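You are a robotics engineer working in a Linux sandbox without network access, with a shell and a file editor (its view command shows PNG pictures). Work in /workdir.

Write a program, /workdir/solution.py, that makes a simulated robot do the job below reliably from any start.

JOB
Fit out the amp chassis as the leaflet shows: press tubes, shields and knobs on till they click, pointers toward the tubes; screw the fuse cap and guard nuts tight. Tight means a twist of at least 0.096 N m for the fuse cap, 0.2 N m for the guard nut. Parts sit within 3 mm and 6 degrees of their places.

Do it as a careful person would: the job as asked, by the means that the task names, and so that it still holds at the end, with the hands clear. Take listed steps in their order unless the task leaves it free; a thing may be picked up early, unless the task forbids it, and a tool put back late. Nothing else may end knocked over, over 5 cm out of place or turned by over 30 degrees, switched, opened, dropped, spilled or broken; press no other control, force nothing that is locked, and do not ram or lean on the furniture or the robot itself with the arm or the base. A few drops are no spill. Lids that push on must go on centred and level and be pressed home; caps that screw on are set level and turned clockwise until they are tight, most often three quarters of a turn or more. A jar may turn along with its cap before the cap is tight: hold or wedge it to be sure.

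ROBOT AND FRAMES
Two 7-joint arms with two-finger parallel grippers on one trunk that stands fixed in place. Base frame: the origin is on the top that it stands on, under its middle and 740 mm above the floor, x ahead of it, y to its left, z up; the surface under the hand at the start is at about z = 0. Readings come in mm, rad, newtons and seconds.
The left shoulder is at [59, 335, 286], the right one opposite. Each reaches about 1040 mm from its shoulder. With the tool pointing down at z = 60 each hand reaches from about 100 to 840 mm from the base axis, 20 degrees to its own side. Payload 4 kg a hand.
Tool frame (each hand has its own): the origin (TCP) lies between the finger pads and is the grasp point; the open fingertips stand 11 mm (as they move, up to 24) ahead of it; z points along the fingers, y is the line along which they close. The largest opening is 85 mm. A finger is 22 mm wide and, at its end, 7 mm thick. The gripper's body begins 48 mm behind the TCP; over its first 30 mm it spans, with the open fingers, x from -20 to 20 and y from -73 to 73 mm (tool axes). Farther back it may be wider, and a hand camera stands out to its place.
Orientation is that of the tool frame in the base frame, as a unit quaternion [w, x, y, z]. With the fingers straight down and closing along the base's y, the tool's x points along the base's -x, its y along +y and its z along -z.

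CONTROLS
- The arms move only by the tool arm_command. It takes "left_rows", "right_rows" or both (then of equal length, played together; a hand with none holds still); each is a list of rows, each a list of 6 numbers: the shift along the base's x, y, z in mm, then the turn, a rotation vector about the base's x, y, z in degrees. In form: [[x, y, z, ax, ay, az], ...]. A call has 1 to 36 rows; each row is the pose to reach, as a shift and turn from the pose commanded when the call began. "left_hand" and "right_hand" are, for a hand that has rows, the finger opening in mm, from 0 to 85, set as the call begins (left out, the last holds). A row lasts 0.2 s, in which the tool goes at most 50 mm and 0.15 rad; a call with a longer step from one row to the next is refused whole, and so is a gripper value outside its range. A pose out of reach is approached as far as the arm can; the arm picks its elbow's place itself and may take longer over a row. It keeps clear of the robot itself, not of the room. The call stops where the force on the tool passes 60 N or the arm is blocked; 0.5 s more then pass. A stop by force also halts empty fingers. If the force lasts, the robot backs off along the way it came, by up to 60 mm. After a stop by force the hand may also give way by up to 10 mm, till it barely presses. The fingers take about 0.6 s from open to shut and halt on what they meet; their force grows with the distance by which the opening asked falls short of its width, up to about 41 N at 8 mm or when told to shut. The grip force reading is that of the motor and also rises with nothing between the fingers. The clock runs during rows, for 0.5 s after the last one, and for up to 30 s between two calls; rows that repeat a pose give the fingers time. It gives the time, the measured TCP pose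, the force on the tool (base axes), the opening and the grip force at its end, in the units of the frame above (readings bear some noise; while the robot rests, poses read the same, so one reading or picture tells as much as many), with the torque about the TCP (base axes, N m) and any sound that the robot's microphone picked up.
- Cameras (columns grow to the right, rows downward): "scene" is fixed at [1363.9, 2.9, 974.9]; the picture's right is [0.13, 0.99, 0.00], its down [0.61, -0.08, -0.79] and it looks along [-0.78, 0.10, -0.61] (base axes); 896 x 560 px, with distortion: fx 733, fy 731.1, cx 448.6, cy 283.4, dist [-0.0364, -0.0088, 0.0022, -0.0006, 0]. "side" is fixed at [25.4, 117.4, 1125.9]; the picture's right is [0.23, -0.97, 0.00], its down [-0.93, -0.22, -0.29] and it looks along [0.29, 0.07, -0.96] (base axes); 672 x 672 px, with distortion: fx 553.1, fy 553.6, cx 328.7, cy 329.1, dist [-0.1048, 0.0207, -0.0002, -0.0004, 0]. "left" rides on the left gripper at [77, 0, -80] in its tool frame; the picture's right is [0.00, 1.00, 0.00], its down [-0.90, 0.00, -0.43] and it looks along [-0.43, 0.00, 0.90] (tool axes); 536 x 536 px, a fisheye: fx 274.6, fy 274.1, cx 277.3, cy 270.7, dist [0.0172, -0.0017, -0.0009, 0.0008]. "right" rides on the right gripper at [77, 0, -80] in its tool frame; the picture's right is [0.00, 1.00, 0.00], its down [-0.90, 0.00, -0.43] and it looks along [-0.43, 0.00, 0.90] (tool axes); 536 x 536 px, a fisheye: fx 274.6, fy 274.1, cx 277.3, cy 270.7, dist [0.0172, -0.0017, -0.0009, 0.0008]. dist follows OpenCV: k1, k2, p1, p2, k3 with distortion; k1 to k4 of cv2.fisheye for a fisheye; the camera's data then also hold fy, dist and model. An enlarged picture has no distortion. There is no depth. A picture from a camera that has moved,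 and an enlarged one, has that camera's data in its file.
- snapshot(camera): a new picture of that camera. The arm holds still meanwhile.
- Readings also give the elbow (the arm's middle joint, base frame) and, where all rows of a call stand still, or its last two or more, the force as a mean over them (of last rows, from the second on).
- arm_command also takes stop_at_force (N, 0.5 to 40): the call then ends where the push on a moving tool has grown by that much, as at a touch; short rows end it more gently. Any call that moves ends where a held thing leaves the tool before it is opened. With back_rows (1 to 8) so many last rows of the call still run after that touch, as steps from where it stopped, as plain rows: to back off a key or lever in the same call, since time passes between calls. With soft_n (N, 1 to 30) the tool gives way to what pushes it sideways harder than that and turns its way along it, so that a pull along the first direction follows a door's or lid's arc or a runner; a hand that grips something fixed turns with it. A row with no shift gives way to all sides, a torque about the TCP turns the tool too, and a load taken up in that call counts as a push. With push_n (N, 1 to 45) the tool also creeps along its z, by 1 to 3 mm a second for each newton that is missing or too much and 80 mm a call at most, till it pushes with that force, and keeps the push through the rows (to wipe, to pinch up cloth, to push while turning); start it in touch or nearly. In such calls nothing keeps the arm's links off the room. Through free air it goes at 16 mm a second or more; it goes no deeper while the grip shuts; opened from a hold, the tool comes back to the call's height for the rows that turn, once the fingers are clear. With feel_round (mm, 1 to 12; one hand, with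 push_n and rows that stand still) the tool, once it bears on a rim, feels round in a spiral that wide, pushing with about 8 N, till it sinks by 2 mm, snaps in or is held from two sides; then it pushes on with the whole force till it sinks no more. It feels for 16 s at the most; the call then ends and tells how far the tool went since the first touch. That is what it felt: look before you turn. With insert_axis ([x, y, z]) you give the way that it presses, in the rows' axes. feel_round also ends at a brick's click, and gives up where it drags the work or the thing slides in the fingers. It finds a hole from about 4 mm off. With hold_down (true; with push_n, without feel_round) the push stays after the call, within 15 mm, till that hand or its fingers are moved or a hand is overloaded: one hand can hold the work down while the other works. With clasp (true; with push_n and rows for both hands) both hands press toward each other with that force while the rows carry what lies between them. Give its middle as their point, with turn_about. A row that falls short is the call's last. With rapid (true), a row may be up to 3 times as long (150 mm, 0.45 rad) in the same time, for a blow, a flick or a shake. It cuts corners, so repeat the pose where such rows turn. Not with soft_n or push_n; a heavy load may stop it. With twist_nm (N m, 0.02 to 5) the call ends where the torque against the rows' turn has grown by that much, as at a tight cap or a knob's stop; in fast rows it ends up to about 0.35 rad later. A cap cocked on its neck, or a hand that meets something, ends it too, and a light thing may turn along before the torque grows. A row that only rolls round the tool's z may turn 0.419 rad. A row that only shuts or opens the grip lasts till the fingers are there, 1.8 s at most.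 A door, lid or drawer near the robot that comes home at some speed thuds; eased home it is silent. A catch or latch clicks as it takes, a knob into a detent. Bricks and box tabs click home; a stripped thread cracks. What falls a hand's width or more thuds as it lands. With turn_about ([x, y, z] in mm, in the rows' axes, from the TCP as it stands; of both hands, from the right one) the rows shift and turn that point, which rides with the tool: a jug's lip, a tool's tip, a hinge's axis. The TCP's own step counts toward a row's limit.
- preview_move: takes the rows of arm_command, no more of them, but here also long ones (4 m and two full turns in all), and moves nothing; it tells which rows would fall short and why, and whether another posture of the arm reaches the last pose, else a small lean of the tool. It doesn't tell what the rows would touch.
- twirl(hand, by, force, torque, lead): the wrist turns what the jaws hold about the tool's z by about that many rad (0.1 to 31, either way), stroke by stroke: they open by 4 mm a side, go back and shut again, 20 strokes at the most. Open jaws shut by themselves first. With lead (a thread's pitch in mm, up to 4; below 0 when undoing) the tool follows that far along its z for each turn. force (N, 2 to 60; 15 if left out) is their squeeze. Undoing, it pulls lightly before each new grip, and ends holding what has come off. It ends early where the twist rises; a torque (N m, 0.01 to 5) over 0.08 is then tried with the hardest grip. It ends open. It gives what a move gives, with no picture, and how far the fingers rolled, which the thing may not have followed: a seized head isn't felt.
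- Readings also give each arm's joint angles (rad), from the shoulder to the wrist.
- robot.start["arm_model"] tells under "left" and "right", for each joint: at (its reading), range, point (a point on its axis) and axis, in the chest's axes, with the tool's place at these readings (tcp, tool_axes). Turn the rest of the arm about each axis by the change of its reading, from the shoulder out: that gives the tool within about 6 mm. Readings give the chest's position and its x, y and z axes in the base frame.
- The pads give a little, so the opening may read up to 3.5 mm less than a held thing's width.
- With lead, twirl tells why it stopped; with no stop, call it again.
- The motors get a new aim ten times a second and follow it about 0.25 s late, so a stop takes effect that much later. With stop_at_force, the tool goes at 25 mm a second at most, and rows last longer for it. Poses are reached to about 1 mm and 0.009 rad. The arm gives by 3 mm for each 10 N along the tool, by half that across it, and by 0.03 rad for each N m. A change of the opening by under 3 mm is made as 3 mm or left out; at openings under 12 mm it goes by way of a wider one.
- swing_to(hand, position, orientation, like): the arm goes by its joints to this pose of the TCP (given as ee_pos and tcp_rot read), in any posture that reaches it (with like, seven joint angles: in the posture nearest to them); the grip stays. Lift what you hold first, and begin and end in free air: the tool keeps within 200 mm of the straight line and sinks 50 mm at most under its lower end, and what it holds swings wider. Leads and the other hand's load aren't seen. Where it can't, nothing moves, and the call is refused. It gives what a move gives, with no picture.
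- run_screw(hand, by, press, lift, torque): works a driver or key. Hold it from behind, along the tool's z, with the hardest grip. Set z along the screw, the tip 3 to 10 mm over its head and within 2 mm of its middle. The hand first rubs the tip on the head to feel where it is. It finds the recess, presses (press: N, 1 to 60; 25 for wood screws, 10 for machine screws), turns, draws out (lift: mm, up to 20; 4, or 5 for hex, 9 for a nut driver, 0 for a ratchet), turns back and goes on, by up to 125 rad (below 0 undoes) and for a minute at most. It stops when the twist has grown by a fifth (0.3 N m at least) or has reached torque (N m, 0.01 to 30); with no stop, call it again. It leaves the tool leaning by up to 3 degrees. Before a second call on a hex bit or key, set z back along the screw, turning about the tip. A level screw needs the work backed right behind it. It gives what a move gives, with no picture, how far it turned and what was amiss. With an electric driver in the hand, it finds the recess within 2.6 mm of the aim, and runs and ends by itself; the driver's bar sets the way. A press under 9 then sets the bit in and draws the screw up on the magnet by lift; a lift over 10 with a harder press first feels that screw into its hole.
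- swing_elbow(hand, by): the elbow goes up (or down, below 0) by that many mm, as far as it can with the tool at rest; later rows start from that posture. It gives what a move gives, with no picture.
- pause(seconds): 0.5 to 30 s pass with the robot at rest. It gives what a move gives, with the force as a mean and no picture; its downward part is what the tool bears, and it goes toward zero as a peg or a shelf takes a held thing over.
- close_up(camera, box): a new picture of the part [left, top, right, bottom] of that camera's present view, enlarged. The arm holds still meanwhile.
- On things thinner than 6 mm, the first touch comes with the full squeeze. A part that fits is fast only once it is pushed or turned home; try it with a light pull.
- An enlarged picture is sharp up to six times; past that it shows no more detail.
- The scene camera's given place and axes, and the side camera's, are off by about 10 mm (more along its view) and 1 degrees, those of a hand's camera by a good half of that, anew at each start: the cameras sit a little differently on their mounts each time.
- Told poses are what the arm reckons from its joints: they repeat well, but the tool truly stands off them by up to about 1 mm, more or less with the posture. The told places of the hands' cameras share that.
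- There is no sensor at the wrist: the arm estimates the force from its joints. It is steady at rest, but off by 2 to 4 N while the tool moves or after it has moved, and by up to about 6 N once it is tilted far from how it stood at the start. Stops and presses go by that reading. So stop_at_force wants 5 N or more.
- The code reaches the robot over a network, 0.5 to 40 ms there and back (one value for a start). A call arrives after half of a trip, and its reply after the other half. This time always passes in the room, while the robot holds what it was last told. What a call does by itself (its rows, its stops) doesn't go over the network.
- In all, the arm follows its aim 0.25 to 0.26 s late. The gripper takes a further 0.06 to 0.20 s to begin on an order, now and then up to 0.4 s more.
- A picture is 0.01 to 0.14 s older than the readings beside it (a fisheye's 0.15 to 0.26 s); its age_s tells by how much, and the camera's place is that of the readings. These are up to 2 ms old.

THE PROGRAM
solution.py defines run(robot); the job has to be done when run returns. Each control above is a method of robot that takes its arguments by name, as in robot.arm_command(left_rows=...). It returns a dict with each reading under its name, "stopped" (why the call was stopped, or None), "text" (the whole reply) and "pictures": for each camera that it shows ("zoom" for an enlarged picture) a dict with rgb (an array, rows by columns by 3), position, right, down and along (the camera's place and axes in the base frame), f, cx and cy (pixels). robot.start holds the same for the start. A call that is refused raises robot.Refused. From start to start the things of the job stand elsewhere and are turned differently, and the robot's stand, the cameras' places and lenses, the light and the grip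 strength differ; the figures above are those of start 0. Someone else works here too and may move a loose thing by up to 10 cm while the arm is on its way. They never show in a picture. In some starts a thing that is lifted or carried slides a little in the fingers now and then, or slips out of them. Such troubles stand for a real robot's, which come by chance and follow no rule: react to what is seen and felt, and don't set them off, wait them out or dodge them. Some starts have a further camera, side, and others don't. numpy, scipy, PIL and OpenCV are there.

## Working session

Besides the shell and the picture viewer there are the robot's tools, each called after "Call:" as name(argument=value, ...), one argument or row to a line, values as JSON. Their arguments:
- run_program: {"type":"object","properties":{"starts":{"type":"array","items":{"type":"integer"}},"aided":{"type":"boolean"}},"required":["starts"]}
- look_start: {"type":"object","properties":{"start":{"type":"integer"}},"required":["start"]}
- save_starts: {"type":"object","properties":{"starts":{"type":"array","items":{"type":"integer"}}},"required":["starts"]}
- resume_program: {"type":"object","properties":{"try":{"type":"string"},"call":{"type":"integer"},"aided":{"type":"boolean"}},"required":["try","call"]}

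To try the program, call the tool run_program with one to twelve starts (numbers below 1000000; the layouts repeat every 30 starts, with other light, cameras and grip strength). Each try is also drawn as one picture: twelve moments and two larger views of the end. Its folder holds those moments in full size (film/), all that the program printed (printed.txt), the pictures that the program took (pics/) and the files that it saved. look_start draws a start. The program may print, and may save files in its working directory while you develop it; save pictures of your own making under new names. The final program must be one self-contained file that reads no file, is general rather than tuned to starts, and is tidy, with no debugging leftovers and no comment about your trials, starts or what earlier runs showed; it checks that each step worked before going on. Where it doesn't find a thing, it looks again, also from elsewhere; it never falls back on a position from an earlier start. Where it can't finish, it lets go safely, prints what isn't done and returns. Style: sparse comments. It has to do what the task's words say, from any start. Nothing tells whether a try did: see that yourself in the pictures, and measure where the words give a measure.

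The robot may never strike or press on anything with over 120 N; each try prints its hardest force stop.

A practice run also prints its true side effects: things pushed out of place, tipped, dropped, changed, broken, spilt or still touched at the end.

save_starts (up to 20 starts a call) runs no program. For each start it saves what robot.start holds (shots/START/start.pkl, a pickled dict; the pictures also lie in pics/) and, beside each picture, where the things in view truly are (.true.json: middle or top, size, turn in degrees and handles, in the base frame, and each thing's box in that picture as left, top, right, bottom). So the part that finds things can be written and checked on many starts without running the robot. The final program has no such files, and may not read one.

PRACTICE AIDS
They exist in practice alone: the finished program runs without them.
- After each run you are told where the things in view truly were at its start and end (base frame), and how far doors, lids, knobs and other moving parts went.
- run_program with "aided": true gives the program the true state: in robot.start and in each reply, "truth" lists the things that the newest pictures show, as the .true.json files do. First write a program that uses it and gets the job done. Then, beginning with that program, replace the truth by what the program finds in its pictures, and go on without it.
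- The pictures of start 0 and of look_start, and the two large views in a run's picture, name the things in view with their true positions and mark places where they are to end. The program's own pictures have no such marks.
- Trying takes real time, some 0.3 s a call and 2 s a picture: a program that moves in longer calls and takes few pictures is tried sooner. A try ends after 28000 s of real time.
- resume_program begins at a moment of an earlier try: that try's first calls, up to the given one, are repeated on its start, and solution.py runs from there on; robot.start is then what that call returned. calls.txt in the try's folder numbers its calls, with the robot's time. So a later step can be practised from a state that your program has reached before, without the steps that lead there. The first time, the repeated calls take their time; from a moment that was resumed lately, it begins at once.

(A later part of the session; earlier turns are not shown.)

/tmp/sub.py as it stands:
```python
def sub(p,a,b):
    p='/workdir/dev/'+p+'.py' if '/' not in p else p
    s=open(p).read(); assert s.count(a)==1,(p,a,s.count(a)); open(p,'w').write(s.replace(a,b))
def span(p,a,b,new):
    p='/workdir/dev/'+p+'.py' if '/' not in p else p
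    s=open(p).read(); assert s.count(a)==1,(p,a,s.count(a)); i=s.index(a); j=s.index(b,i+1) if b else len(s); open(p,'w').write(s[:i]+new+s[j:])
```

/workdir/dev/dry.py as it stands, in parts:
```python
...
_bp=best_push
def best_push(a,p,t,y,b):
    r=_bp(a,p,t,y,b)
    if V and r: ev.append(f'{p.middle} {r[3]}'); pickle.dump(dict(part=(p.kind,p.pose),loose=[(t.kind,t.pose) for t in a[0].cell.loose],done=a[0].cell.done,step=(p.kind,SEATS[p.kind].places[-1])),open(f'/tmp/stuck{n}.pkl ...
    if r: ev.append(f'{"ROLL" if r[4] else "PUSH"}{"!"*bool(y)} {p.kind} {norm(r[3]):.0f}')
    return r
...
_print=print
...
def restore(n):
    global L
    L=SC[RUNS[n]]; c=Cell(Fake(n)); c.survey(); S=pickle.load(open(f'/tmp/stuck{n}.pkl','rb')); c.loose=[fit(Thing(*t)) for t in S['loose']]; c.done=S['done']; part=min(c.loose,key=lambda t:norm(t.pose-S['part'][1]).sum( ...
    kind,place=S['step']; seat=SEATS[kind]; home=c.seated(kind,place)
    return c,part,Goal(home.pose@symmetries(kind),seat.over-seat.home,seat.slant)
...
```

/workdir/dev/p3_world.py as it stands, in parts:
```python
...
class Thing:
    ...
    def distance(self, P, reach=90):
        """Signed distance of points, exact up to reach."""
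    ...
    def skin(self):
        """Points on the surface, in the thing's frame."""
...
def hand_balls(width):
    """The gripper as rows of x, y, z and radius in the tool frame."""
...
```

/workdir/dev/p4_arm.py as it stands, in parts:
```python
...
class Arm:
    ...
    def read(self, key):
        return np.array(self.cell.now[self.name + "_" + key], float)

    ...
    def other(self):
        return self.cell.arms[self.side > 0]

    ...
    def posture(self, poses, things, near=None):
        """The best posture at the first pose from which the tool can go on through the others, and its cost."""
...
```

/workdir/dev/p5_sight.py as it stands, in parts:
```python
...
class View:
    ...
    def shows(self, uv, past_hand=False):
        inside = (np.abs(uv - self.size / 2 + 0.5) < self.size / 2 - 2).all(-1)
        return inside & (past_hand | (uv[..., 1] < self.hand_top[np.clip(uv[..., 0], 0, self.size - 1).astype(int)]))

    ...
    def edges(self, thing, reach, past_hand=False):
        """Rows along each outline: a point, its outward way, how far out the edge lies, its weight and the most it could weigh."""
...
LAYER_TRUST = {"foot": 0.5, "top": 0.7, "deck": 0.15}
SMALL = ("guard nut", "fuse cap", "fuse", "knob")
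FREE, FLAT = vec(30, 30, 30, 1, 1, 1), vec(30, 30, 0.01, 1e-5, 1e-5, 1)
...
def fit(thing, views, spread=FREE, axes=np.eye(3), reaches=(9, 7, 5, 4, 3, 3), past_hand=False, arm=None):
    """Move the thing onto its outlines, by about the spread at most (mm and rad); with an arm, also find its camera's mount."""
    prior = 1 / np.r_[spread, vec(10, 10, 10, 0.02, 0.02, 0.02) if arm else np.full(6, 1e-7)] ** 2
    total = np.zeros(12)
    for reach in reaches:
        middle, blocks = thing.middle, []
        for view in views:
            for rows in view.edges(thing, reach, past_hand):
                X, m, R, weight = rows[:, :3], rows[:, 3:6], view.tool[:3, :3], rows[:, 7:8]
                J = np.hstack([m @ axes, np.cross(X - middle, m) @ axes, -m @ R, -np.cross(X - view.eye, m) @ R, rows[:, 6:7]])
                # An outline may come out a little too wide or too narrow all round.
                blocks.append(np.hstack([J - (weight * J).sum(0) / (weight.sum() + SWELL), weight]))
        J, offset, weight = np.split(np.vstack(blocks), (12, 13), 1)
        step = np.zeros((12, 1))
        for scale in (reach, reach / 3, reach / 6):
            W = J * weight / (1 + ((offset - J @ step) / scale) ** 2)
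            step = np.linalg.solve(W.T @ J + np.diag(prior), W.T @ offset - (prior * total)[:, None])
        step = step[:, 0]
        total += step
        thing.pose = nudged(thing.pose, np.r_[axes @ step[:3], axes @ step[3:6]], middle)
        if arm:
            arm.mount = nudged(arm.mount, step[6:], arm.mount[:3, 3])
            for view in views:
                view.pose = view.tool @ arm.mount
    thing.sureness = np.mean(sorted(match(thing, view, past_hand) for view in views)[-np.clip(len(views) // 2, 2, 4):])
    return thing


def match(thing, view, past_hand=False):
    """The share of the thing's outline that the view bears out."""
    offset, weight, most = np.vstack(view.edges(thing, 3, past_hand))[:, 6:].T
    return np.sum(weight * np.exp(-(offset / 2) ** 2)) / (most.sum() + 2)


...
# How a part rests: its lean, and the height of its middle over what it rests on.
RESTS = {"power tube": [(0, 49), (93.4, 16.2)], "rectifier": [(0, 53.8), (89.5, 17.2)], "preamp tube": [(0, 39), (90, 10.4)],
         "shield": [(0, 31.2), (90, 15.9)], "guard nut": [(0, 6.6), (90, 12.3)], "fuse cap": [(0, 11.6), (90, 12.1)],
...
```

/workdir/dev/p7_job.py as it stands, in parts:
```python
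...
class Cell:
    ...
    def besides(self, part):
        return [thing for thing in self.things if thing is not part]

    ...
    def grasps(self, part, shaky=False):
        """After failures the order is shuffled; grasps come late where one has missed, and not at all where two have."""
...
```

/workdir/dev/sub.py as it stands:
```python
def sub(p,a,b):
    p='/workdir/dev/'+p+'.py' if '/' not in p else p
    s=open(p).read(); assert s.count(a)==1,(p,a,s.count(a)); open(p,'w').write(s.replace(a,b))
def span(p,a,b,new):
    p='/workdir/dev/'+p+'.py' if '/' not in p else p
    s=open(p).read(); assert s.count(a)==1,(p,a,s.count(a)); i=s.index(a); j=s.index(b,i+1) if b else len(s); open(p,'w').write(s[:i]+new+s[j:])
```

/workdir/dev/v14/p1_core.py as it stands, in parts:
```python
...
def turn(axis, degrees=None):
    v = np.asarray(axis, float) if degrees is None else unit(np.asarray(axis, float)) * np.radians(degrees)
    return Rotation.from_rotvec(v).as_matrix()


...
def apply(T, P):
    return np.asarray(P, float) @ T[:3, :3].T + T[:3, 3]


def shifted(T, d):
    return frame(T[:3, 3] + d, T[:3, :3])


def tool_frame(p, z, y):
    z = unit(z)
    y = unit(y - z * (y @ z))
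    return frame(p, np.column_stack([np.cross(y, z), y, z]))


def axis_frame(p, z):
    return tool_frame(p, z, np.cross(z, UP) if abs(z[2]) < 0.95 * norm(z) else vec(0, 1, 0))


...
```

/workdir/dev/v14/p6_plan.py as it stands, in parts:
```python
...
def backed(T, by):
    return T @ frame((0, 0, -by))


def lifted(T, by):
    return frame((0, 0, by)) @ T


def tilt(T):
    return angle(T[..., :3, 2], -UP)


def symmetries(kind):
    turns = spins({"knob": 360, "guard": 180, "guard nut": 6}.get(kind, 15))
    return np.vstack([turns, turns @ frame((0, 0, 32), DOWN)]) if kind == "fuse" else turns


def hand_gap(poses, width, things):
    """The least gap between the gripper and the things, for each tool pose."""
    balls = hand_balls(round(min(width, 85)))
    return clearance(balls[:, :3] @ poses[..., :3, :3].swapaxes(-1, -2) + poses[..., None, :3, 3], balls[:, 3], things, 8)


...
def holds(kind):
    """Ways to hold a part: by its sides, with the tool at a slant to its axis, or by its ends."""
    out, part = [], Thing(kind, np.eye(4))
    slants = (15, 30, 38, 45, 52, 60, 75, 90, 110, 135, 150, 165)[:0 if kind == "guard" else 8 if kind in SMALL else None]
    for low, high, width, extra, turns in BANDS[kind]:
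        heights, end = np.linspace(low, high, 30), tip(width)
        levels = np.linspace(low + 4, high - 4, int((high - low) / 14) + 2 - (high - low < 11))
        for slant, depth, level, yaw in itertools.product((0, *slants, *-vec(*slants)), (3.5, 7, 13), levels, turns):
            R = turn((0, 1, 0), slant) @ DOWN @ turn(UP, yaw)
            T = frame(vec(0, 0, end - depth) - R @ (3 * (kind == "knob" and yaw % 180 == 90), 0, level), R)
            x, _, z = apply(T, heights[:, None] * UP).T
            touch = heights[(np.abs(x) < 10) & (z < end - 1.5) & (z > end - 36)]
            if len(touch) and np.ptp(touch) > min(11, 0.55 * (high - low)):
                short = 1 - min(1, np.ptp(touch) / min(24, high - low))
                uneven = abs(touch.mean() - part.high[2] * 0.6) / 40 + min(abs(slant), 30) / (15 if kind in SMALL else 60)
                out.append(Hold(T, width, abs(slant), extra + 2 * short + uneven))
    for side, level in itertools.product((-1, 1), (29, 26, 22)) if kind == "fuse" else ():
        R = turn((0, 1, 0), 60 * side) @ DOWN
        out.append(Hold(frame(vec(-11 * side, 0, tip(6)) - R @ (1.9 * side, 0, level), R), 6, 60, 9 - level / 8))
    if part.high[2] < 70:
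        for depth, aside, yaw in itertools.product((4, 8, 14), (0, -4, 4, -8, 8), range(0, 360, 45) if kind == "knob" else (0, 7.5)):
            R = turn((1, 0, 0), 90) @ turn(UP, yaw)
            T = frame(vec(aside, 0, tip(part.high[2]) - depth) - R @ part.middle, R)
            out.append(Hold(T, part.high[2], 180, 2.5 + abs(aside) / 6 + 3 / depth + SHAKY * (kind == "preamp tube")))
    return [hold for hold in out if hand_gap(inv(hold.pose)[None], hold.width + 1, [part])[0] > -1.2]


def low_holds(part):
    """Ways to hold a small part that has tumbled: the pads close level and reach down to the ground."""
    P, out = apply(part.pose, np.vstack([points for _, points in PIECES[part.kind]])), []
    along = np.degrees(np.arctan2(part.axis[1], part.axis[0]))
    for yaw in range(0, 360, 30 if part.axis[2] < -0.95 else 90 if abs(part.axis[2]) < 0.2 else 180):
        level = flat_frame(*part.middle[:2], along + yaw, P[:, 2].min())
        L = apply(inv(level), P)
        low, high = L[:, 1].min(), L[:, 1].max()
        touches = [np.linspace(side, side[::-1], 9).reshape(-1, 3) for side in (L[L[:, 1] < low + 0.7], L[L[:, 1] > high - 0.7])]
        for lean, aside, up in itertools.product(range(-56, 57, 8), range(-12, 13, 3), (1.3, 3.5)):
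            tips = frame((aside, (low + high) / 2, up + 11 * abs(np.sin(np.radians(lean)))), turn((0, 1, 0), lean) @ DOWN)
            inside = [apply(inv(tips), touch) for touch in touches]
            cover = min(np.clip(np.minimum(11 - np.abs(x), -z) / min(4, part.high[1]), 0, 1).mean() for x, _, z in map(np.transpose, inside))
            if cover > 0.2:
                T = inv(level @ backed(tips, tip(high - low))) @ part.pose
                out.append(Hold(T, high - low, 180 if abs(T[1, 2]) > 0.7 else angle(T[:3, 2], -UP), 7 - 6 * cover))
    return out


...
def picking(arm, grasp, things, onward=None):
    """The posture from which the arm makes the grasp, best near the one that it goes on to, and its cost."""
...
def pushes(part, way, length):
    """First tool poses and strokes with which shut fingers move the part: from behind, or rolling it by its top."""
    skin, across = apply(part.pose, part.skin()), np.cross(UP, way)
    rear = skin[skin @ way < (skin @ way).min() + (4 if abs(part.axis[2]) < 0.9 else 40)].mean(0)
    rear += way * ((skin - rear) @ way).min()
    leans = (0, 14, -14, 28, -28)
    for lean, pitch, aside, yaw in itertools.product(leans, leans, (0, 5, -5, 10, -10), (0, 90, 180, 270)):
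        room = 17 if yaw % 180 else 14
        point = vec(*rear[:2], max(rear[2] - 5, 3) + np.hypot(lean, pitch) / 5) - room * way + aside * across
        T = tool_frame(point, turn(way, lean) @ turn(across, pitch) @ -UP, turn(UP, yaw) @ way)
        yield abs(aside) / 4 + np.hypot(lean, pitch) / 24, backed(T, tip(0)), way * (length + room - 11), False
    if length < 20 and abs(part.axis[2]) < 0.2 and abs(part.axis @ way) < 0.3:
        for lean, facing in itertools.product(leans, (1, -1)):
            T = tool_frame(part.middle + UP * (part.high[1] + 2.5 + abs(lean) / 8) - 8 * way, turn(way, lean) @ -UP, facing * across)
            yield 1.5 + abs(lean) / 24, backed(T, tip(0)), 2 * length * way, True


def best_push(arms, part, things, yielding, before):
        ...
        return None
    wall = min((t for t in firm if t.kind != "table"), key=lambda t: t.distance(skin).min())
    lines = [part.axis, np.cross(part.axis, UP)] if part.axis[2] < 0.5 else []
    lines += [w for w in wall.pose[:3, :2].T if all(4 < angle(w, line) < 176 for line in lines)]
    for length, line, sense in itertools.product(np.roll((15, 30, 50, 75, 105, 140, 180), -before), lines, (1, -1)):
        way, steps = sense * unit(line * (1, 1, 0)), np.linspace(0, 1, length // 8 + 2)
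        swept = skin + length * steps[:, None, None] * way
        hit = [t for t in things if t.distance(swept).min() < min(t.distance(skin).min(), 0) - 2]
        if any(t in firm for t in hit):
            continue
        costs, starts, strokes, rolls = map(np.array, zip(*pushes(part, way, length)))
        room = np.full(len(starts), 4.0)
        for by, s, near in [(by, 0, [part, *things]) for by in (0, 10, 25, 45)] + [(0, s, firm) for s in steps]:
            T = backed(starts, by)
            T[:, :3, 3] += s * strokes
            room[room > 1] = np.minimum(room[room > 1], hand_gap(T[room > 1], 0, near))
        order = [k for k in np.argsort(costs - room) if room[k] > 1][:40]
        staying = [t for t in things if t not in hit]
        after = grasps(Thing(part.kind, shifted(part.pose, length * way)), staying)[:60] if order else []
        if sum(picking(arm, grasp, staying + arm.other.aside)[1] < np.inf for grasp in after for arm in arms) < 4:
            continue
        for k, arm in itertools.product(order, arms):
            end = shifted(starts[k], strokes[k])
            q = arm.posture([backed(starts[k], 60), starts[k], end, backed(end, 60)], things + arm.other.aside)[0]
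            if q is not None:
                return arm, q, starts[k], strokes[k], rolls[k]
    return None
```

View /workdir/view/a.png

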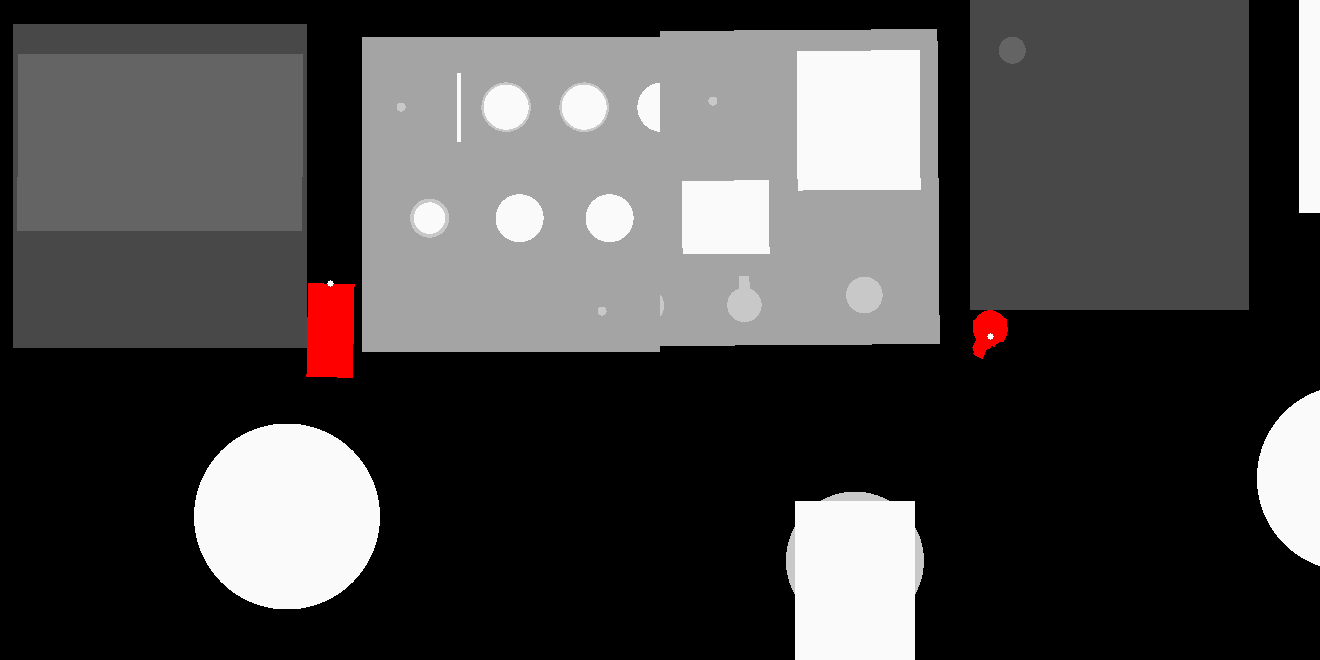

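```bash
cd /workdir/dev; cat > /tmp/a.py <<'E'
import sys; sys.argv=sys.argv[:1]
exec(open('/workdir/dev/dry.py').read())
np.set_printoptions(precision=1)
c,part,goal=restore(2); things=c.besides(part)
def worst(T,w):
    B=hand_balls(round(w)); P=apply(T,B[:,:3]); o=[]
    for t in things:
        d=t.distance(P,30)-B[:,3]
        if d.min()<5: o.append(f'{t.kind} {d.min():.1f} {B[d.argmin()]}')
    return o
pose=axis_frame(part.pose[:3,3],part.axis)
for h in holds('shield'):
    if h.slant!=180 or abs(h.pose[0,3])>5 or abs(h.pose[2,3]-10.5)>1: continue
    for S in symmetries('shield'):
        T=pose@S@inv(h.pose)
        if tilt(T)<24 and T[1,2]>-.2:
            r=[a.posture([backed(T,60),T,lifted(T,70)],things+a.other.aside)[1] for a in c.arms]
            _print(h.pose[:3,3],T[:3,3],f'{T[1,2]:.2f} cam{T[1,0]:.0f}',worst(T,h.width+6),np.array(r))
_print(c.arms[0].kin.upper,c.arms[0].kin.fore,c.arms[0].kin.hand)
E
python3 /tmp/a.py | cut -c1-220
```

```text
[ 0.  31.3 10.5] [184.  301.   26.5] -0.00 cam-1 ['room -12.0 [   0.    0. -140.   42.]', 'chassis -4.5 [   0.    0. -140.   42.]', 'column -0.9 [ -8.   61.2 -81.    9. ]'] [inf inf]
[ 0.  31.3 10.5] [184.  298.3  26.2] 0.26 cam-1 ['room -12.0 [   0.    0. -140.   42.]', 'chassis -9.6 [   0.    0. -140.   42.]'] [inf 1.5]
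[ 0.  31.3 10.5] [184.  302.4  26.4] -0.13 cam-1 ['room -12.0 [   0.    0. -140.   42.]', 'chassis -1.3 [   0.    0. -140.   42.]', 'column -3.3 [ -8.   61.2 -81.    9. ]'] [inf inf]
[ 0.  31.3 10.5] [184.  299.6  26.4] 0.13 cam-1 ['room -12.0 [   0.    0. -140.   42.]', 'chassis -5.8 [   0.    0. -140.   42.]', 'column 3.4 [ -8.   61.2 -81.    9. ]'] [inf 3.6]
[ 0.  31.3 10.5] [183.9 297.   25.7] 0.38 cam-1 ['room -12.0 [   0.    0. -140.   42.]', 'chassis -12.0 [   0.    0. -140.   42.]'] [inf  1.]
[-4.  31.3 10.5] [183.9 297.   26.5] -0.00 cam-1 ['room -12.0 [   0.    0. -140.   42.]', 'chassis -4.5 [   0.    0. -140.   42.]', 'column 0.3 [ -8.   61.2 -81.    9. ]'] [inf inf]
[-4.  31.3 10.5] [183.9 294.4  25.1] 0.26 cam-1 ['room -12.0 [   0.    0. -140.   42.]', 'chassis -11.0 [  8.  -58.  -29.9   9. ]'] [inf 1.2]
[-4.  31.3 10.5] [184.  298.4  26.9] -0.13 cam-1 ['room -12.0 [   0.    0. -140.   42.]', 'chassis -5.3 [   0.    0. -140.   42.]', 'column -2.7 [ -8.   61.2 -81.    9. ]'] [inf inf]
[-4.  31.3 10.5] [183.9 295.7  25.9] 0.13 cam-1 ['room -12.0 [   0.    0. -140.   42.]', 'chassis -6.5 [ 12.  -38.  -30.9   7.5]'] [inf 3.3]
[-4.  31.3 10.5] [183.9 293.3  24.2] 0.38 cam-1 ['table 4.2 [11.  41.5 17.1  0. ]', 'room -12.0 [   0.    0. -140.   42.]', 'chassis -14.2 [  8.  -58.  -29.9   9. ]', 'preamp tube 4.3 [  8.  -61.2 -81.    9. ]'] [inf  1.
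[ 4.  31.3 10.5] [184.1 305.   26.5] -0.00 cam-1 ['room -12.0 [   0.    0. -140.   42.]', 'chassis -4.5 [   0.    0. -140.   42.]', 'tube tray 2.0 [-11.  -34.   17.1   0. ]', 'column -2.0 [ -8.   61.2 -81.    9. ]'] [inf
[ 4.  31.3 10.5] [184.  302.1  27.2] 0.26 cam-1 ['room -12.0 [   0.    0. -140.   42.]', 'chassis -8.6 [   0.    0. -140.   42.]', 'column 4.3 [ -8.   58.  -29.9   9. ]'] [inf 1.8]
[ 4.  31.3 10.5] [184.1 306.3  25.9] -0.13 cam-1 ['room -12.0 [   0.    0. -140.   42.]', 'chassis 2.6 [   0.    0. -140.   42.]', 'tube tray 2.4 [-11.  -34.   17.1   0. ]', 'column -3.6 [ -8.   61.2 -81.    9. ]'] [inf 
[ 4.  31.3 10.5] [184.  303.6  26.9] 0.13 cam-1 ['room -12.0 [   0.    0. -140.   42.]', 'chassis -5.3 [   0.    0. -140.   42.]', 'tube tray 3.5 [-11.  -34.   17.1   0. ]', 'column 1.8 [ -8.   61.2 -81.    9. ]'] [inf 3
[ 4.  31.3 10.5] [184.  300.7  27.2] 0.38 cam-1 ['room -12.0 [   0.    0. -140.   42.]', 'chassis -12.0 [   0.    0. -140.   42.]'] [inf  1.]
420.810448666623 314.358154489807 309.4999921554304
```

```bash
cd /workdir/dev; sed -i 's/t.distance(P,30)/t.distance(P,90)/; s/and T\[1,2\]>-.2/and T[1,2]>-.1/' /tmp/a.py; python3 /tmp/a.py | cut -c1-220
```

```text
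[ 0.  31.3 10.5] [184.  301.   26.5] -0.00 cam-1 ['chassis 1.6 [ 12.  -38.  -30.9   7.5]', 'column -0.9 [ -8.   61.2 -81.    9. ]'] [inf inf]
[ 0.  31.3 10.5] [184.  298.3  26.2] 0.26 cam-1 ['chassis -8.6 [ 12.  -38.  -30.9   7.5]'] [inf 1.5]
[ 0.  31.3 10.5] [184.  299.6  26.4] 0.13 cam-1 ['chassis -4.1 [ 12.  -38.  -30.9   7.5]', 'column 3.4 [ -8.   61.2 -81.    9. ]'] [inf 3.6]
[ 0.  31.3 10.5] [183.9 297.   25.7] 0.38 cam-1 ['chassis -11.8 [  8.  -58.  -29.9   9. ]'] [inf  1.]
[-4.  31.3 10.5] [183.9 297.   26.5] -0.00 cam-1 ['chassis -1.9 [ 12.  -38.  -30.9   7.5]', 'column 0.3 [ -8.   61.2 -81.    9. ]'] [inf inf]
[-4.  31.3 10.5] [183.9 294.4  25.1] 0.26 cam-1 ['chassis -11.0 [  8.  -58.  -29.9   9. ]'] [inf 1.2]
[-4.  31.3 10.5] [183.9 295.7  25.9] 0.13 cam-1 ['chassis -6.5 [ 12.  -38.  -30.9   7.5]'] [inf 3.3]
[-4.  31.3 10.5] [183.9 293.3  24.2] 0.38 cam-1 ['table 4.2 [11.  41.5 17.1  0. ]', 'chassis -14.2 [  8.  -58.  -29.9   9. ]', 'preamp tube 4.3 [  8.  -61.2 -81.    9. ]'] [inf  1.]
[ 4.  31.3 10.5] [184.1 305.   26.5] -0.00 cam-1 ['tube tray 2.0 [-11.  -34.   17.1   0. ]', 'column -2.0 [ -8.   61.2 -81.    9. ]'] [inf inf]
[ 4.  31.3 10.5] [184.  302.1  27.2] 0.26 cam-1 ['chassis -5.6 [ 12.  -38.  -30.9   7.5]', 'column 4.3 [ -8.   58.  -29.9   9. ]'] [inf 1.8]
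[ 4.  31.3 10.5] [184.  303.6  26.9] 0.13 cam-1 ['chassis -0.2 [ 12.  -38.  -30.9   7.5]', 'tube tray 3.5 [-11.  -34.   17.1   0. ]', 'column 1.8 [ -8.   61.2 -81.    9. ]'] [inf 3.8]
[ 4.  31.3 10.5] [184.  300.7  27.2] 0.38 cam-1 ['chassis -10.3 [ 12.  -38.  -30.9   7.5]'] [inf  1.]
420.810448666623 314.358154489807 309.4999921554304
```

```bash
cd /workdir/dev; cat > /tmp/a.py <<'E'
import sys; sys.argv=sys.argv[:1]
exec(open('/workdir/dev/dry.py').read())
np.set_printoptions(precision=1)
c,part,goal=restore(24); things=c.besides(part)
_print([(t.kind,t.middle) for t in c.loose],part.pose.round(2))
def worst(T,w,things):
    B=hand_balls(round(w)); P=apply(T,B[:,:3]); o=[]
    for t in things:
        d=t.distance(P,90)-B[:,3]
        if d.min()<2: o.append(f'{t.kind} {d.min():.1f} {B[d.argmin()]}')
    return o
for g in grasps(part,things,True):
    T=g.tool; r=[a.posture([backed(T,60),T,lifted(T,70)],things+a.other.aside)[1] for a in c.arms]
    _print(f's{g.hold.slant:.0f} w{g.hold.width:.0f}',T[:3,3],T[:3,2],T[:3,0],np.array(r),[round(picking(a,g,things+a.other.aside)[1],1) for a in c.arms],[worst(lifted(T,b),g.hold.width,things) for b in (15,45)])
E
python3 /tmp/a.py | sed 's/np.float64//g' | cut -c1-250
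```

```text
[('knob', array([158.4, -90.4,  14. ]))] [[ -0.8  -0.4  -0.4 162.7]
 [  0.5  -0.9  -0.  -90.1]
 [ -0.3  -0.2   0.9   4.5]
 [  0.    0.    0.    1. ]]
s0 w11 [146.9 -91.2  40.1] [ 0.4  0.  -0.9] [ 0.8 -0.5  0.3] [inf inf] [inf, inf] [[], []]
s15 w32 [149.1 -85.   34.5] [ 0.3 -0.2 -0.9] [-0.5 -0.9  0. ] [inf inf] [inf, inf] [[], []]
s15 w32 [149.1 -85.   34.5] [ 0.3 -0.2 -0.9] [ 0.5  0.9 -0. ] [inf inf] [inf, inf] [[], []]
s0 w32 [146.6 -89.7  34.1] [ 0.4  0.  -0.9] [-0.4 -0.9 -0.2] [inf inf] [inf, inf] [[], []]
s0 w32 [146.6 -89.7  34.1] [ 0.4  0.  -0.9] [-0.4 -0.9 -0.2] [inf inf] [inf, inf] [[], []]
s0 w32 [146.6 -89.7  34.1] [ 0.4  0.  -0.9] [0.4 0.9 0.2] [inf inf] [inf, inf] [[], []]
s0 w32 [146.6 -89.7  34.1] [ 0.4  0.  -0.9] [0.4 0.9 0.2] [inf inf] [inf, inf] [[], []]
s15 w32 [148.6 -85.8  34.5] [ 0.3 -0.2 -0.9] [-0.5 -0.9  0. ] [inf inf] [inf, inf] [[], []]
s15 w32 [148.6 -85.8  34.5] [ 0.3 -0.2 -0.9] [ 0.5  0.9 -0. ] [inf inf] [inf, inf] [[], []]
s0 w32 [146.6 -89.7  34.1] [ 0.4  0.  -0.9] [-0.4 -0.9 -0.2] [inf inf] [inf, inf] [[], []]
s0 w32 [146.6 -89.7  34.1] [ 0.4  0.  -0.9] [-0.4 -0.9 -0.2] [inf inf] [inf, inf] [[], []]
s0 w32 [146.6 -89.7  34.1] [ 0.4  0.  -0.9] [0.4 0.9 0.2] [inf inf] [inf, inf] [[], []]
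s0 w32 [146.6 -89.7  34.1] [ 0.4  0.  -0.9] [0.4 0.9 0.2] [inf inf] [inf, inf] [[], []]
```

```bash
cd /workdir/dev; cat > /tmp/a.py <<'E'
import sys; sys.argv=sys.argv[:1]
exec(open('/workdir/dev/dry.py').read())
np.set_printoptions(precision=1)
src=open('p6_plan.py').read(); src=src[src.index('def best_push'):]
src=src.replace("        if any(t in firm for t in hit):\n","        if any(t in firm for t in hit):\n            _print(length,way,'hit',[t.kind for t in hit])\n").replace("        if sum(picking","        _print(length,way,'order',len(order),'after',len(after),sum(picking(arm, grasp, staying + arm.other.aside)[1] < np.inf for grasp in after for arm in arms))\n        if sum(picking")
exec(src)
c,part,goal=restore(24); things=c.besides(part)
_print(best_push(c.arms,part,things,(),0))
E
python3 /tmp/a.py | sed 's/np.float64//g' | cut -c1-250
```

```text
15 [ 1. -0.  0.] hit ['parts tray']
15 [-1.  0. -0.] order 12 after 17 0
15 [0. 1. 0.] order 40 after 16 0
15 [-0. -1. -0.] order 0 after 0 0
30 [ 1. -0.  0.] hit ['parts tray']
30 [-1.  0. -0.] order 11 after 23 6
30 [0. 1. 0.] hit ['chassis']
30 [-0. -1. -0.] order 0 after 0 0
50 [ 1. -0.  0.] hit ['parts tray']
50 [-1.  0. -0.] order 11 after 27 20
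50 [0. 1. 0.] hit ['chassis']
50 [-0. -1. -0.] order 0 after 0 0
75 [ 1. -0.  0.] hit ['parts tray']
75 [-1.  0. -0.] order 10 after 16 18
75 [0. 1. 0.] hit ['chassis']
75 [-0. -1. -0.] order 0 after 0 0
105 [ 1. -0.  0.] hit ['parts tray']
105 [-1.  0. -0.] order 10 after 14 14
105 [0. 1. 0.] hit ['chassis']
105 [-0. -1. -0.] order 0 after 0 0
140 [ 1. -0.  0.] hit ['parts tray']
140 [-1.  0. -0.] order 10 after 2 2
140 [0. 1. 0.] hit ['chassis']
140 [-0. -1. -0.] order 0 after 0 0
180 [ 1. -0.  0.] hit ['parts tray']
180 [-1.  0. -0.] order 10 after 2 2
180 [0. 1. 0.] hit ['chassis']
180 [-0. -1. -0.] order 0 after 0 0
None
```

```bash
cd /workdir/dev; grep -n "past_hand" p5_sight.py p7_job.py p4_arm.py | cut -c1-140; cat > /tmp/e.py <<'E'
exec(open('/workdir/dev/sub.py').read())
sub('p6_plan','''    leans = (0, 14, -14, 28, -28)
    for lean, pitch, aside, yaw in itertools.product(leans, leans, (0, 5, -5, 10, -10), (0, 90, 180, 270)):
        room = 17 if yaw % 180 else 14
        point = vec(*rear[:2], max(rear[2] - 5, 3) + np.hypot(lean, pitch) / 5) - room * way + aside * across
        T = tool_frame(point, turn(way, lean) @ turn(across, pitch) @ -UP, turn(UP, yaw) @ way)
        yield abs(aside) / 4 + np.hypot(lean, pitch) / 24, backed(T, tip(0)), way * (length + room - 11), False
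''','''    leans, level = (0, 14, -14, 28, -28), max(rear[2] - 5, 3)
    for lean, pitch, yaw in itertools.product(leans, leans, (0, 90, 180, 270)):
        room, slant = 17 if yaw % 180 else 14, np.hypot(lean, pitch)
        T = backed(tool_frame(0 * UP, turn(way, lean) @ turn(across, pitch) @ -UP, turn(UP, yaw) @ way), tip(0))
        for aside, up in itertools.product((0, 5, -5, 10, -10), (0, 5, 10)):
            if not up or level + up + slant / 5 < skin[:, 2].max() - 7:
                point = vec(*rear[:2], level + up + slant / 5) - room * way + aside * across
                yield abs(aside) / 4 + slant / 24 + up / 5, shifted(T, point), way * (length + room - 11), False
''')
sub('p6_plan','''        for depth, aside, yaw in itertools.product((4, 8, 14), (0, -4, 4, -8, 8), range(0, 360, 45) if kind == "knob" else (0, 7.5)):
            R = turn((1, 0, 0), 90) @ turn(UP, yaw)
''','''        yaws = range(0, 360, 45) if kind == "knob" else (0, 7.5)
        for depth, aside, side, yaw in itertools.product((4, 8, 14), (0, -4, 4, -8, 8), (90, -90), yaws):
            R = turn((1, 0, 0), side) @ turn(UP, yaw)
''')
sub('p6_plan','''            cover = min(np.clip(np.minimum(11 - np.abs(x), -z) / min(4, part.high[1]), 0, 1).mean() for x, _, z in map(np.transpose, inside))
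''','''            cover = min(np.clip(np.minimum(11 - np.abs(x.T[0]), -x.T[2]) / min(4, part.high[1]), 0, 1).mean() for x in inside)
''')
E
python3 /tmp/e.py; sed -n '/^def fit/,/^def match/p' p5_sight.py | head -5
python3 dry.py 2 $(seq 0 2 29 | grep -vx 2) > /tmp/dry_a.txt 2>&1 & python3 dry.py $(seq 1 2 29) > /tmp/dry_b.txt 2>&1; wait; sort -n /tmp/dry_[ab].txt | sed 's/preamp tube/pre/g; s/power tube/pow/g; s/guard nut/nut/g' | cut -c1-300
```

```text
p5_sight.py:89:    def shows(self, uv, past_hand=False):
p5_sight.py:91:        return inside & (past_hand | (uv[..., 1] < self.hand_top[np.clip(uv[..., 0], 0, self.size - 1).astype(int)]))
p5_sight.py:99:    def edges(self, thing, reach, past_hand=False):
p5_sight.py:124:            rows.append(np.column_stack([X, outward, offset * mm, trust * clear ** 2, trust])[self.shows(at, past_hand)])
p5_sight.py:139:def fit(thing, views, spread=FREE, axes=np.eye(3), reaches=(9, 7, 5, 4, 3, 3), past_hand=False, arm=None):
p5_sight.py:146:            for rows in view.edges(thing, reach, past_hand):
p5_sight.py:163:    thing.sureness = np.mean(sorted(match(thing, view, past_hand) for view in views)[-np.clip(len(views) // 2, 2, 4):])
p5_sight.py:167:def match(thing, view, past_hand=False):
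p5_sight.py:169:    offset, weight, most = np.vstack(view.edges(thing, 3, past_hand))[:, 6:].T
def fit(thing, views, spread=FREE, axes=np.eye(3), reaches=(9, 7, 5, 4, 3, 3), past_hand=False, arm=None):
    """Move the thing onto its outlines, by about the spread at most (mm and rad); with an arm, also find its camera's mount."""
    prior = 1 / np.r_[spread, vec(10, 10, 10, 0.02, 0.02, 0.02) if arm else np.full(6, 1e-7)] ** 2
    total = np.zeros(12)
    for reach in reaches:
0 robot 1134 cpu 29 PUSH pow 56; PUT pow t93>90 s90 w33; PUT pre t91>90 s90 w21; PUSH pre 108; PUT pre t89>90 s90 w21
1 robot 1267 cpu 33 PUSH pre 53; PUT pre t91>90 s90 w21; PUSH pre 81; PUT pre t89>90 s90 w21; PUT fuse cap t90>0 s98 w24; PUT knob t0>0 s15 w32
2 robot 711 cpu 23 PUSH pre 56; PUT pre t91>90 s90 w21; PUT pre t89>90 s90 w21; !! there is no way to take the next part
3 robot 1281 cpu 27 PUT pre t89>90 s110 w21; PUSH pre 108; PUT pre t91>90 s90 w21; PUSH pre 56; PUT pre t91>90 s90 w21
4 robot 1124 cpu 42 PUSH pre 56; PUT pre t91>90 s90 w21; PUT knob t0>0 s38 w32; PUT knob t0>0 s0 w11; PUT knob t0>0 s15 w23
5 robot 1088 cpu 21 PUT pre t114>90 s110 w21; PUT pre t89>90 s90 w21; PUT shield t90>90 s90 w62
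6 robot 1250 cpu 35 PUSH pow 18; PUSH pre 111; PUT pre t89>90 s110 w21; PUSH pre 143; PUT pre t91>90 s90 w21; PUT shield t90>90 s90 w32; PUT knob t0>0 s45 w32
7 robot 1052 cpu 21 PUSH pre 81; PUT pre t90>90 s90 w21; PUT shield t90>90 s110 w32
8 robot 1371 cpu 35 PUT pow t93>90 s110 w33; PUSH pre 33; PUT pre t90>90 s75 w21; PUT pre t90>90 s90 w59; PUT shield t90>90 s110 w32 x2; PUT fuse cap t89>90 s105 w24; PUT knob t0>0 s15 w32
9 robot 1285 cpu 45 PUT pre t91>90 s90 w21; PUT shield t90>90 s90 w32; PUT knob t0>0 s0 w11 x2; PUT knob t0>0 s15 w23
10 robot 1171 cpu 32 PUT nut t44>0 s45 w25; PUT pre t90>90 s90 w21; PUSH pre 56; PUT pre t90>90 s90 w21; PUT shield t90>90 s90 w62; PUSH knob 18; PUT knob t0>0 s30 w32; PUT knob t0>0 s0 w32
11 robot 1156 cpu 29 PUT pre t113>90 s110 w21; PUSH pre 81; PUSH pre 108; PUT pre t91>90 s60 w21; PUT pre t90>90 s90 w21; PUT shield t90>90 s90 w32
12 robot 1454 cpu 34 PUSH shield 21; PUSH pre 21; PUT pre t91>90 s90 w21; PUSH pre 186; PUT pre t90>90 s90 w21; PUT shield t90>90 s90 w32; PUT shield t90>90 s110 w32; PUT fuse cap t90>90 s106 w24; PUT fuse cap t90>0 s90 w24
13 robot 1558 cpu 33 PUT pow t94>90 s90 w30; PUT pre t83>90 s110 w21; PUSH pre 108; PUT shield t90>0 s60 w32; PUT shield t90>90 s90 w32; PUT knob t0>0 s15 w32; PUSH knob 18; PUT knob t0>0 s30 w32
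14 robot 1093 cpu 22 PUT pow t93>90 s90 w30; PUSH pre 21; PUT shield t90>90 s90 w62
15 robot 1443 cpu 31 PUT pow t93>90 s90 w30; PUT rectifier t90>90 s90 w38; PUT pre t89>90 s90 w21; PUT pre t91>90 s90 w59 x2; PUT shield t90>90 s135 w32
16 robot 1278 cpu 34 PUT nut t36>0 s60 w25; PUSH pre 146; PUT pre t90>90 s90 w21; PUSH pre 143; PUT pre t89>90 s60 w21; PUT pre t91>90 s90 w21; PUSH knob 21
17 robot 1178 cpu 31 PUT nut t90>0 s82 w25; PUSH pre 111; PUT pre t91>90 s90 w21; PUT shield t90>0 s60 w32; PUT shield t90>90 s110 w32; PUT knob t0>0 s15 w32
18 robot 1523 cpu 41 PUSH pre 56; PUSH pre 111; PUT pre t90>90 s75 w21; PUSH pre 186; PUT pre t90>90 s90 w21; PUT shield t90>90 s90 w62; PUT shield t104>0 s60 w32; PUT knob t90>125 s90 w21; PUT knob t125>0 s109 w33
19 robot 1510 cpu 39 PUT pow t94>90 s75 w30; PUT nut t34>0 s60 w25; PUSH pre 146; PUT pre t91>90 s90 w21; PUSH pre 143; PUT shield t90>90 s135 w32; PUT shield t90>90 s90 w62; PUT knob t0>0 s15 w32
20 robot 1326 cpu 49 PUT rectifier t87>90 s90 w38; PUSH pow 81; PUT pow t93>90 s90 w33; PUT shield t90>90 s90 w32; PUT shield t90>0 s60 w32; PUT knob t0>0 s0 w11; PUT knob t0>0 s15 w23; PUT knob t23>0 s0 w11
21 robot 1414 cpu 38 PUT pow t93>90 s90 w30; PUSH nut 143; PUT nut t40>0 s38 w25; PUT pre t91>90 s90 w59; PUSH pre 111; PUT fuse cap t90>0 s90 w24; PUSH knob 18; PUT knob t0>0 s52 w32
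22 robot 1235 cpu 38 PUT pow t94>90 s90 w33; PUSH pre 56; PUT pre t90>90 s90 w21; PUSH pre 108; PUT pre t91>90 s90 w21; PUT shield t90>0 s60 w32; PUT fuse cap t90>0 s75 w24; PUT knob t0>0 s0 w11; PUT knob t0>0 s52 w32
23 robot 1088 cpu 26 PUSH pre 146; PUT pre t90>90 s90 w21; PUT shield t90>90 s110 w32; PUT fuse cap t90>0 s75 w24
24 robot 1308 cpu 33 PUSH pre 111; PUT shield t90>90 s135 w32; PUT knob t0>0 s15 w32; PUSH knob 18; PUT knob t24>0 s0 w11
25 robot 1005 cpu 22 PUT shield t101>90 s110 w32
26 robot 1085 cpu 22 PUT pre t89>90 s90 w21; PUSH pre 81; PUT pre t91>90 s90 w21
27 robot 1318 cpu 33 PUSH pre 56; PUT pre t90>90 s90 w21; PUT pre t91>90 s90 w21; PUSH pre 111; PUT pre t90>90 s90 w21; PUT shield t90>90 s90 w32; PUT fuse cap t90>0 s75 w24; PUSH knob 36; PUT knob t0>0 s38 w32
28 robot 965 cpu 23 PUT shield t90>90 s90 w32; PUT knob t0>0 s15 w32
29 robot 1245 cpu 41 PUSH nut 143; PUT nut t41>0 s38 w25; PUSH pre 146; PUT pre t91>90 s90 w21; PUSH pre 143; PUT pre t89>90 s90 w21; PUT shield t90>90 s90 w62; PUT knob t0>0 s45 w32
```

```bash
cd /workdir/dev; sed -i 's/restore(24)/restore(2)/' /tmp/a.py; cat >> /tmp/a.py <<'E'
def worst(T,w,things):
    B=hand_balls(round(w)); P=apply(T,B[:,:3]); o=[]
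    for t in things:
        d=t.distance(P,90)-B[:,3]
        if d.min()<1: o.append(f'{t.kind} {d.min():.1f} {B[d.argmin()]}')
    return o
L=[]
for cost,T,stroke,rolls in pushes(part,vec(1,0,0),30):
    g=min(hand_gap(np.array([backed(T,b) for b in (0,10,25,45)]),0,[part,*things]).min(),hand_gap(np.array([shifted(T,s*stroke) for s in (.3,.6,1)]),0,things).min())
    L.append((g,T,stroke))
for g,T,stroke in sorted(L,key=lambda l:-l[0])[:14]:
    end=shifted(T,stroke)
    _print(f'{g:.1f}',T[:3,3],T[:3,2],T[:3,0],worst(T,0,[part,*things]),worst(end,0,things),[round(a.posture([backed(T,60),T,end,backed(end,60)],things+a.other.aside)[1],1) for a in c.arms])
E
python3 /tmp/a.py | sed 's/np.float64//g' | grep -v hit | cut -c1-250
```

```text
15 [ 1. -0.  0.] order 2 after 60 18
15 [-1.  0. -0.] order 40 after 2 0
30 [ 1. -0.  0.] order 2 after 60 20
30 [-1.  0. -0.] order 40 after 14 0
50 [ 1. -0.  0.] order 2 after 60 22
75 [ 1. -0.  0.] order 2 after 60 19
105 [ 1. -0.  0.] order 0 after 0 0
140 [ 1. -0.  0.] order 0 after 0 0
180 [ 1. -0.  0.] order 0 after 0 0
None
1.2 [141.3 322.6  38. ] [-0.2 -0.5 -0.9] [ 1.  -0.  -0.3] [] [] [inf, inf]
1.2 [141.3 322.6  43. ] [-0.2 -0.5 -0.9] [ 1.  -0.  -0.3] [] [] [inf, inf]
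0.3 [146.8 321.6  42.8] [-0.5 -0.4 -0.8] [ 0.9 -0.  -0.5] ['shield 0.3 [ 6.   7.  12.2  5.5]'] [] [(2.2), inf]
0.3 [146.8 316.7  43. ] [-0.5 -0.2 -0.9] [ 0.9 -0.  -0.5] ['shield 0.3 [ 6.   7.  12.2  5.5]'] [] [inf, inf]
0.1 [146.8 311.7  43. ] [-0.5 -0.2 -0.9] [ 0.9 -0.  -0.5] ['shield 0.2 [ 6.   7.  12.2  5.5]'] [] [inf, inf]
0.1 [146.8 311.5  43. ] [-0.5  0.  -0.9] [ 0.9 -0.  -0.5] ['shield 0.9 [ 6.   7.  12.2  5.5]'] ['chassis 0.3 [  8.   24.  -22.8   9. ]'] [inf, (1.3)]
0.1 [146.8 301.7  43. ] [-0.5 -0.2 -0.9] [ 0.9 -0.  -0.5] ['shield 0.2 [ 6.   7.  12.2  5.5]'] ['chassis 0.7 [  8.   19.  -18.8   8. ]'] [inf, inf]
0.1 [146.8 306.7  43. ] [-0.5 -0.2 -0.9] [ 0.9 -0.  -0.5] ['shield 0.1 [ 6.   7.  12.2  5.5]'] [] [inf, inf]
-0.1 [146.8 301.6  42.8] [-0.5 -0.4 -0.8] [ 0.9 -0.  -0.5] ['shield -0.1 [ 6.  -7.   2.2  5.5]'] [] [inf, inf]
-0.3 [146.8 306.6  42.8] [-0.5 -0.4 -0.8] [ 0.9 -0.  -0.5] ['shield -0.3 [ 6.   7.  12.2  5.5]'] [] [inf, inf]
-0.3 [146.8 316.6  42.8] [-0.5 -0.4 -0.8] [ 0.9 -0.  -0.5] ['shield -0.3 [ 6.   7.  12.2  5.5]'] [] [(2.2), inf]
-0.3 [146.8 321.6  37.8] [-0.5 -0.4 -0.8] [ 0.9 -0.  -0.5] ['shield -0.3 [ 6.   7.  12.2  5.5]'] [] [(2.2), inf]
-0.5 [146.8 311.6  42.8] [-0.5 -0.4 -0.8] [ 0.9 -0.  -0.5] ['shield -0.5 [ 6.   7.  12.2  5.5]'] [] [(2.2), inf]
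-0.9 [141.3 317.6  38. ] [-0.2 -0.5 -0.9] [ 1.  -0.  -0.3] ['column -0.9 [-42.    5.  -98.4  14. ]'] [] [inf, inf]
```

```bash
cd /workdir/dev; cat > /tmp/e.py <<'E'
exec(open('/workdir/dev/sub.py').read())
sub('p6_plan','''    leans, level = (0, 14, -14, 28, -28), max(rear[2] - 5, 3)
''','''    leans, low, top = (0, 14, -14, 28, -28), max(rear[2] - 5, 3), skin[:, 2].max()
''')
sub('p6_plan','''        for aside, up in itertools.product((0, 5, -5, 10, -10), (0, 5, 10)):
            if not up or level + up + slant / 5 < skin[:, 2].max() - 7:
                point = vec(*rear[:2], level + up + slant / 5) - room * way + aside * across
                yield abs(aside) / 4 + slant / 24 + up / 5, shifted(T, point), way * (length + room - 11), False
''','''        for aside, level in itertools.product((0, 5, -5, 10, -10), [low + up for up in (0, 5, 10) if not up or low + up < top - 7]):
            overhang = max(0, -T[:3, 2] @ way) * (top - level)
            point = vec(*rear[:2], level + slant / 5) - (room + overhang) * way + aside * across
            yield abs(aside) / 4 + slant / 24 + (level - low) / 5, shifted(T, point), way * (length + room - 11), False
''')
# unused options
span('p5_sight','def fit(thing','    """Move','def fit(thing, views, spread=FREE, reaches=(9, 7, 5, 4, 3, 3), arm=None):\n')
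sub('p5_sight','view.edges(thing, reach, past_hand)','view.edges(thing, reach)')
sub('p5_sight','np.hstack([m @ axes, np.cross(X - middle, m) @ axes, ','np.hstack([m, np.cross(X - middle, m), ')
sub('p5_sight','np.r_[axes @ step[:3], axes @ step[3:6]]','step[:6]')
sub('p5_sight','match(thing, view, past_hand) for','match(thing, view) for')
sub('p5_sight','def match(thing, view, past_hand=False)','def match(thing, view)')
sub('p5_sight','view.edges(thing, 3, past_hand)','view.edges(thing, 3)')
sub('p5_sight','def edges(self, thing, reach, past_hand=False)','def edges(self, thing, reach)')
sub('p5_sight','self.shows(at, past_hand)','self.shows(at)')
E
python3 /tmp/e.py; grep -n "fit(" p?_*.py | cut -c1-170; python3 /tmp/a.py | sed 's/np.float64//g' | grep -v hit | cut -c1-250 | head -12
```

```text
p5_sight.py:139:def fit(thing, views, spread=FREE, reaches=(9, 7, 5, 4, 3, 3), arm=None):
p5_sight.py:233:    parts = [fit(Thing(kind, frame(at - r @ middle, r)), views, reaches=(6, 4, 3, 3, 3)) for at, r in zip(p, R)]
p5_sight.py:258:            exact = fit(Thing(part.kind, nudged(part.pose, step, part.middle)), views, FLAT, reaches=(4, 3, 3))
p5_sight.py:270:        guard = guard and fit(guard, views, vec(30, 30, 9, 0.02, 0.02, 1), reaches=(18, 12, 8, 5, 4, 3))
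p7_job.py:58:            if chassis and fit(chassis, views, FLAT, reaches=(25, 18, 12, 8, 5), arm=arms[0]).sureness > 0.3:
p7_job.py:77:            self.fixed[kind] = fit(fixture, views, FLAT, reaches=(20, 12, 8, 5, 4))
p7_job.py:83:        fit(seen, arm.look(targets, 250), FLAT, reaches=(22, 16, 12, 8, 5, 4, 3, 3), arm=arm)
p7_job.py:152:            least = max(fit(self.chassis, views, reaches=()).sureness, 0.12)
p7_job.py:153:            fit(seen, views, FLAT, reaches=(25, 18, 12, 8, 5, 4, 3))
p7_job.py:200:    seen = fit(Thing(part.kind, part.pose), [view], vec(0.3, 0.3, 0.01, 1e-4, 1e-4, 0.005), reaches=(5, 4, 3))
p7_job.py:412:    seen = max((fit(guess, views, vec(1, 1, 1, 0.01, 0.01, 1)) for guess in guesses), key=lambda guess: guess.sureness, default=None)
15 [ 1. -0.  0.] order 40 after 60 18
(<__main__.Arm object at 0x7f7d5ef4da90>, array([ 1.2,  1.1,  0. ,  0.7, -0.5,  1.5,  0.5]), array([[  0. ,   0.9,  -0.5, 145. ],
       [  1. ,  -0. ,   0. , 301.7],
       [ -0. ,  -0.5,  -0.9,  48. ],
       [  0. ,   0. ,   0. ,   1. ]]), array([18. , -0.3,  0. ]), np.False_)
6.6 [141.7 306.6  47.8] [-0.5 -0.4 -0.8] [ 0.9 -0.  -0.5] [] [] [inf, inf]
6.1 [141.7 306.7  48. ] [-0.5 -0.2 -0.9] [ 0.9 -0.  -0.5] [] [] [inf, inf]
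6.1 [139.3 306.6  42.8] [-0.5 -0.4 -0.8] [ 0.9 -0.  -0.5] [] [] [inf, inf]
5.5 [141.7 311.6  47.8] [-0.5 -0.4 -0.8] [ 0.9 -0.  -0.5] [] [] [inf, inf]
5.3 [139.3 311.6  42.8] [-0.5 -0.4 -0.8] [ 0.9 -0.  -0.5] [] [] [inf, inf]
5.3 [137.  306.6  37.8] [-0.5 -0.4 -0.8] [ 0.9 -0.  -0.5] [] [] [inf, inf]
5.0 [139.3 311.7  43. ] [-0.5 -0.2 -0.9] [ 0.9 -0.  -0.5] [] [] [inf, inf]
```

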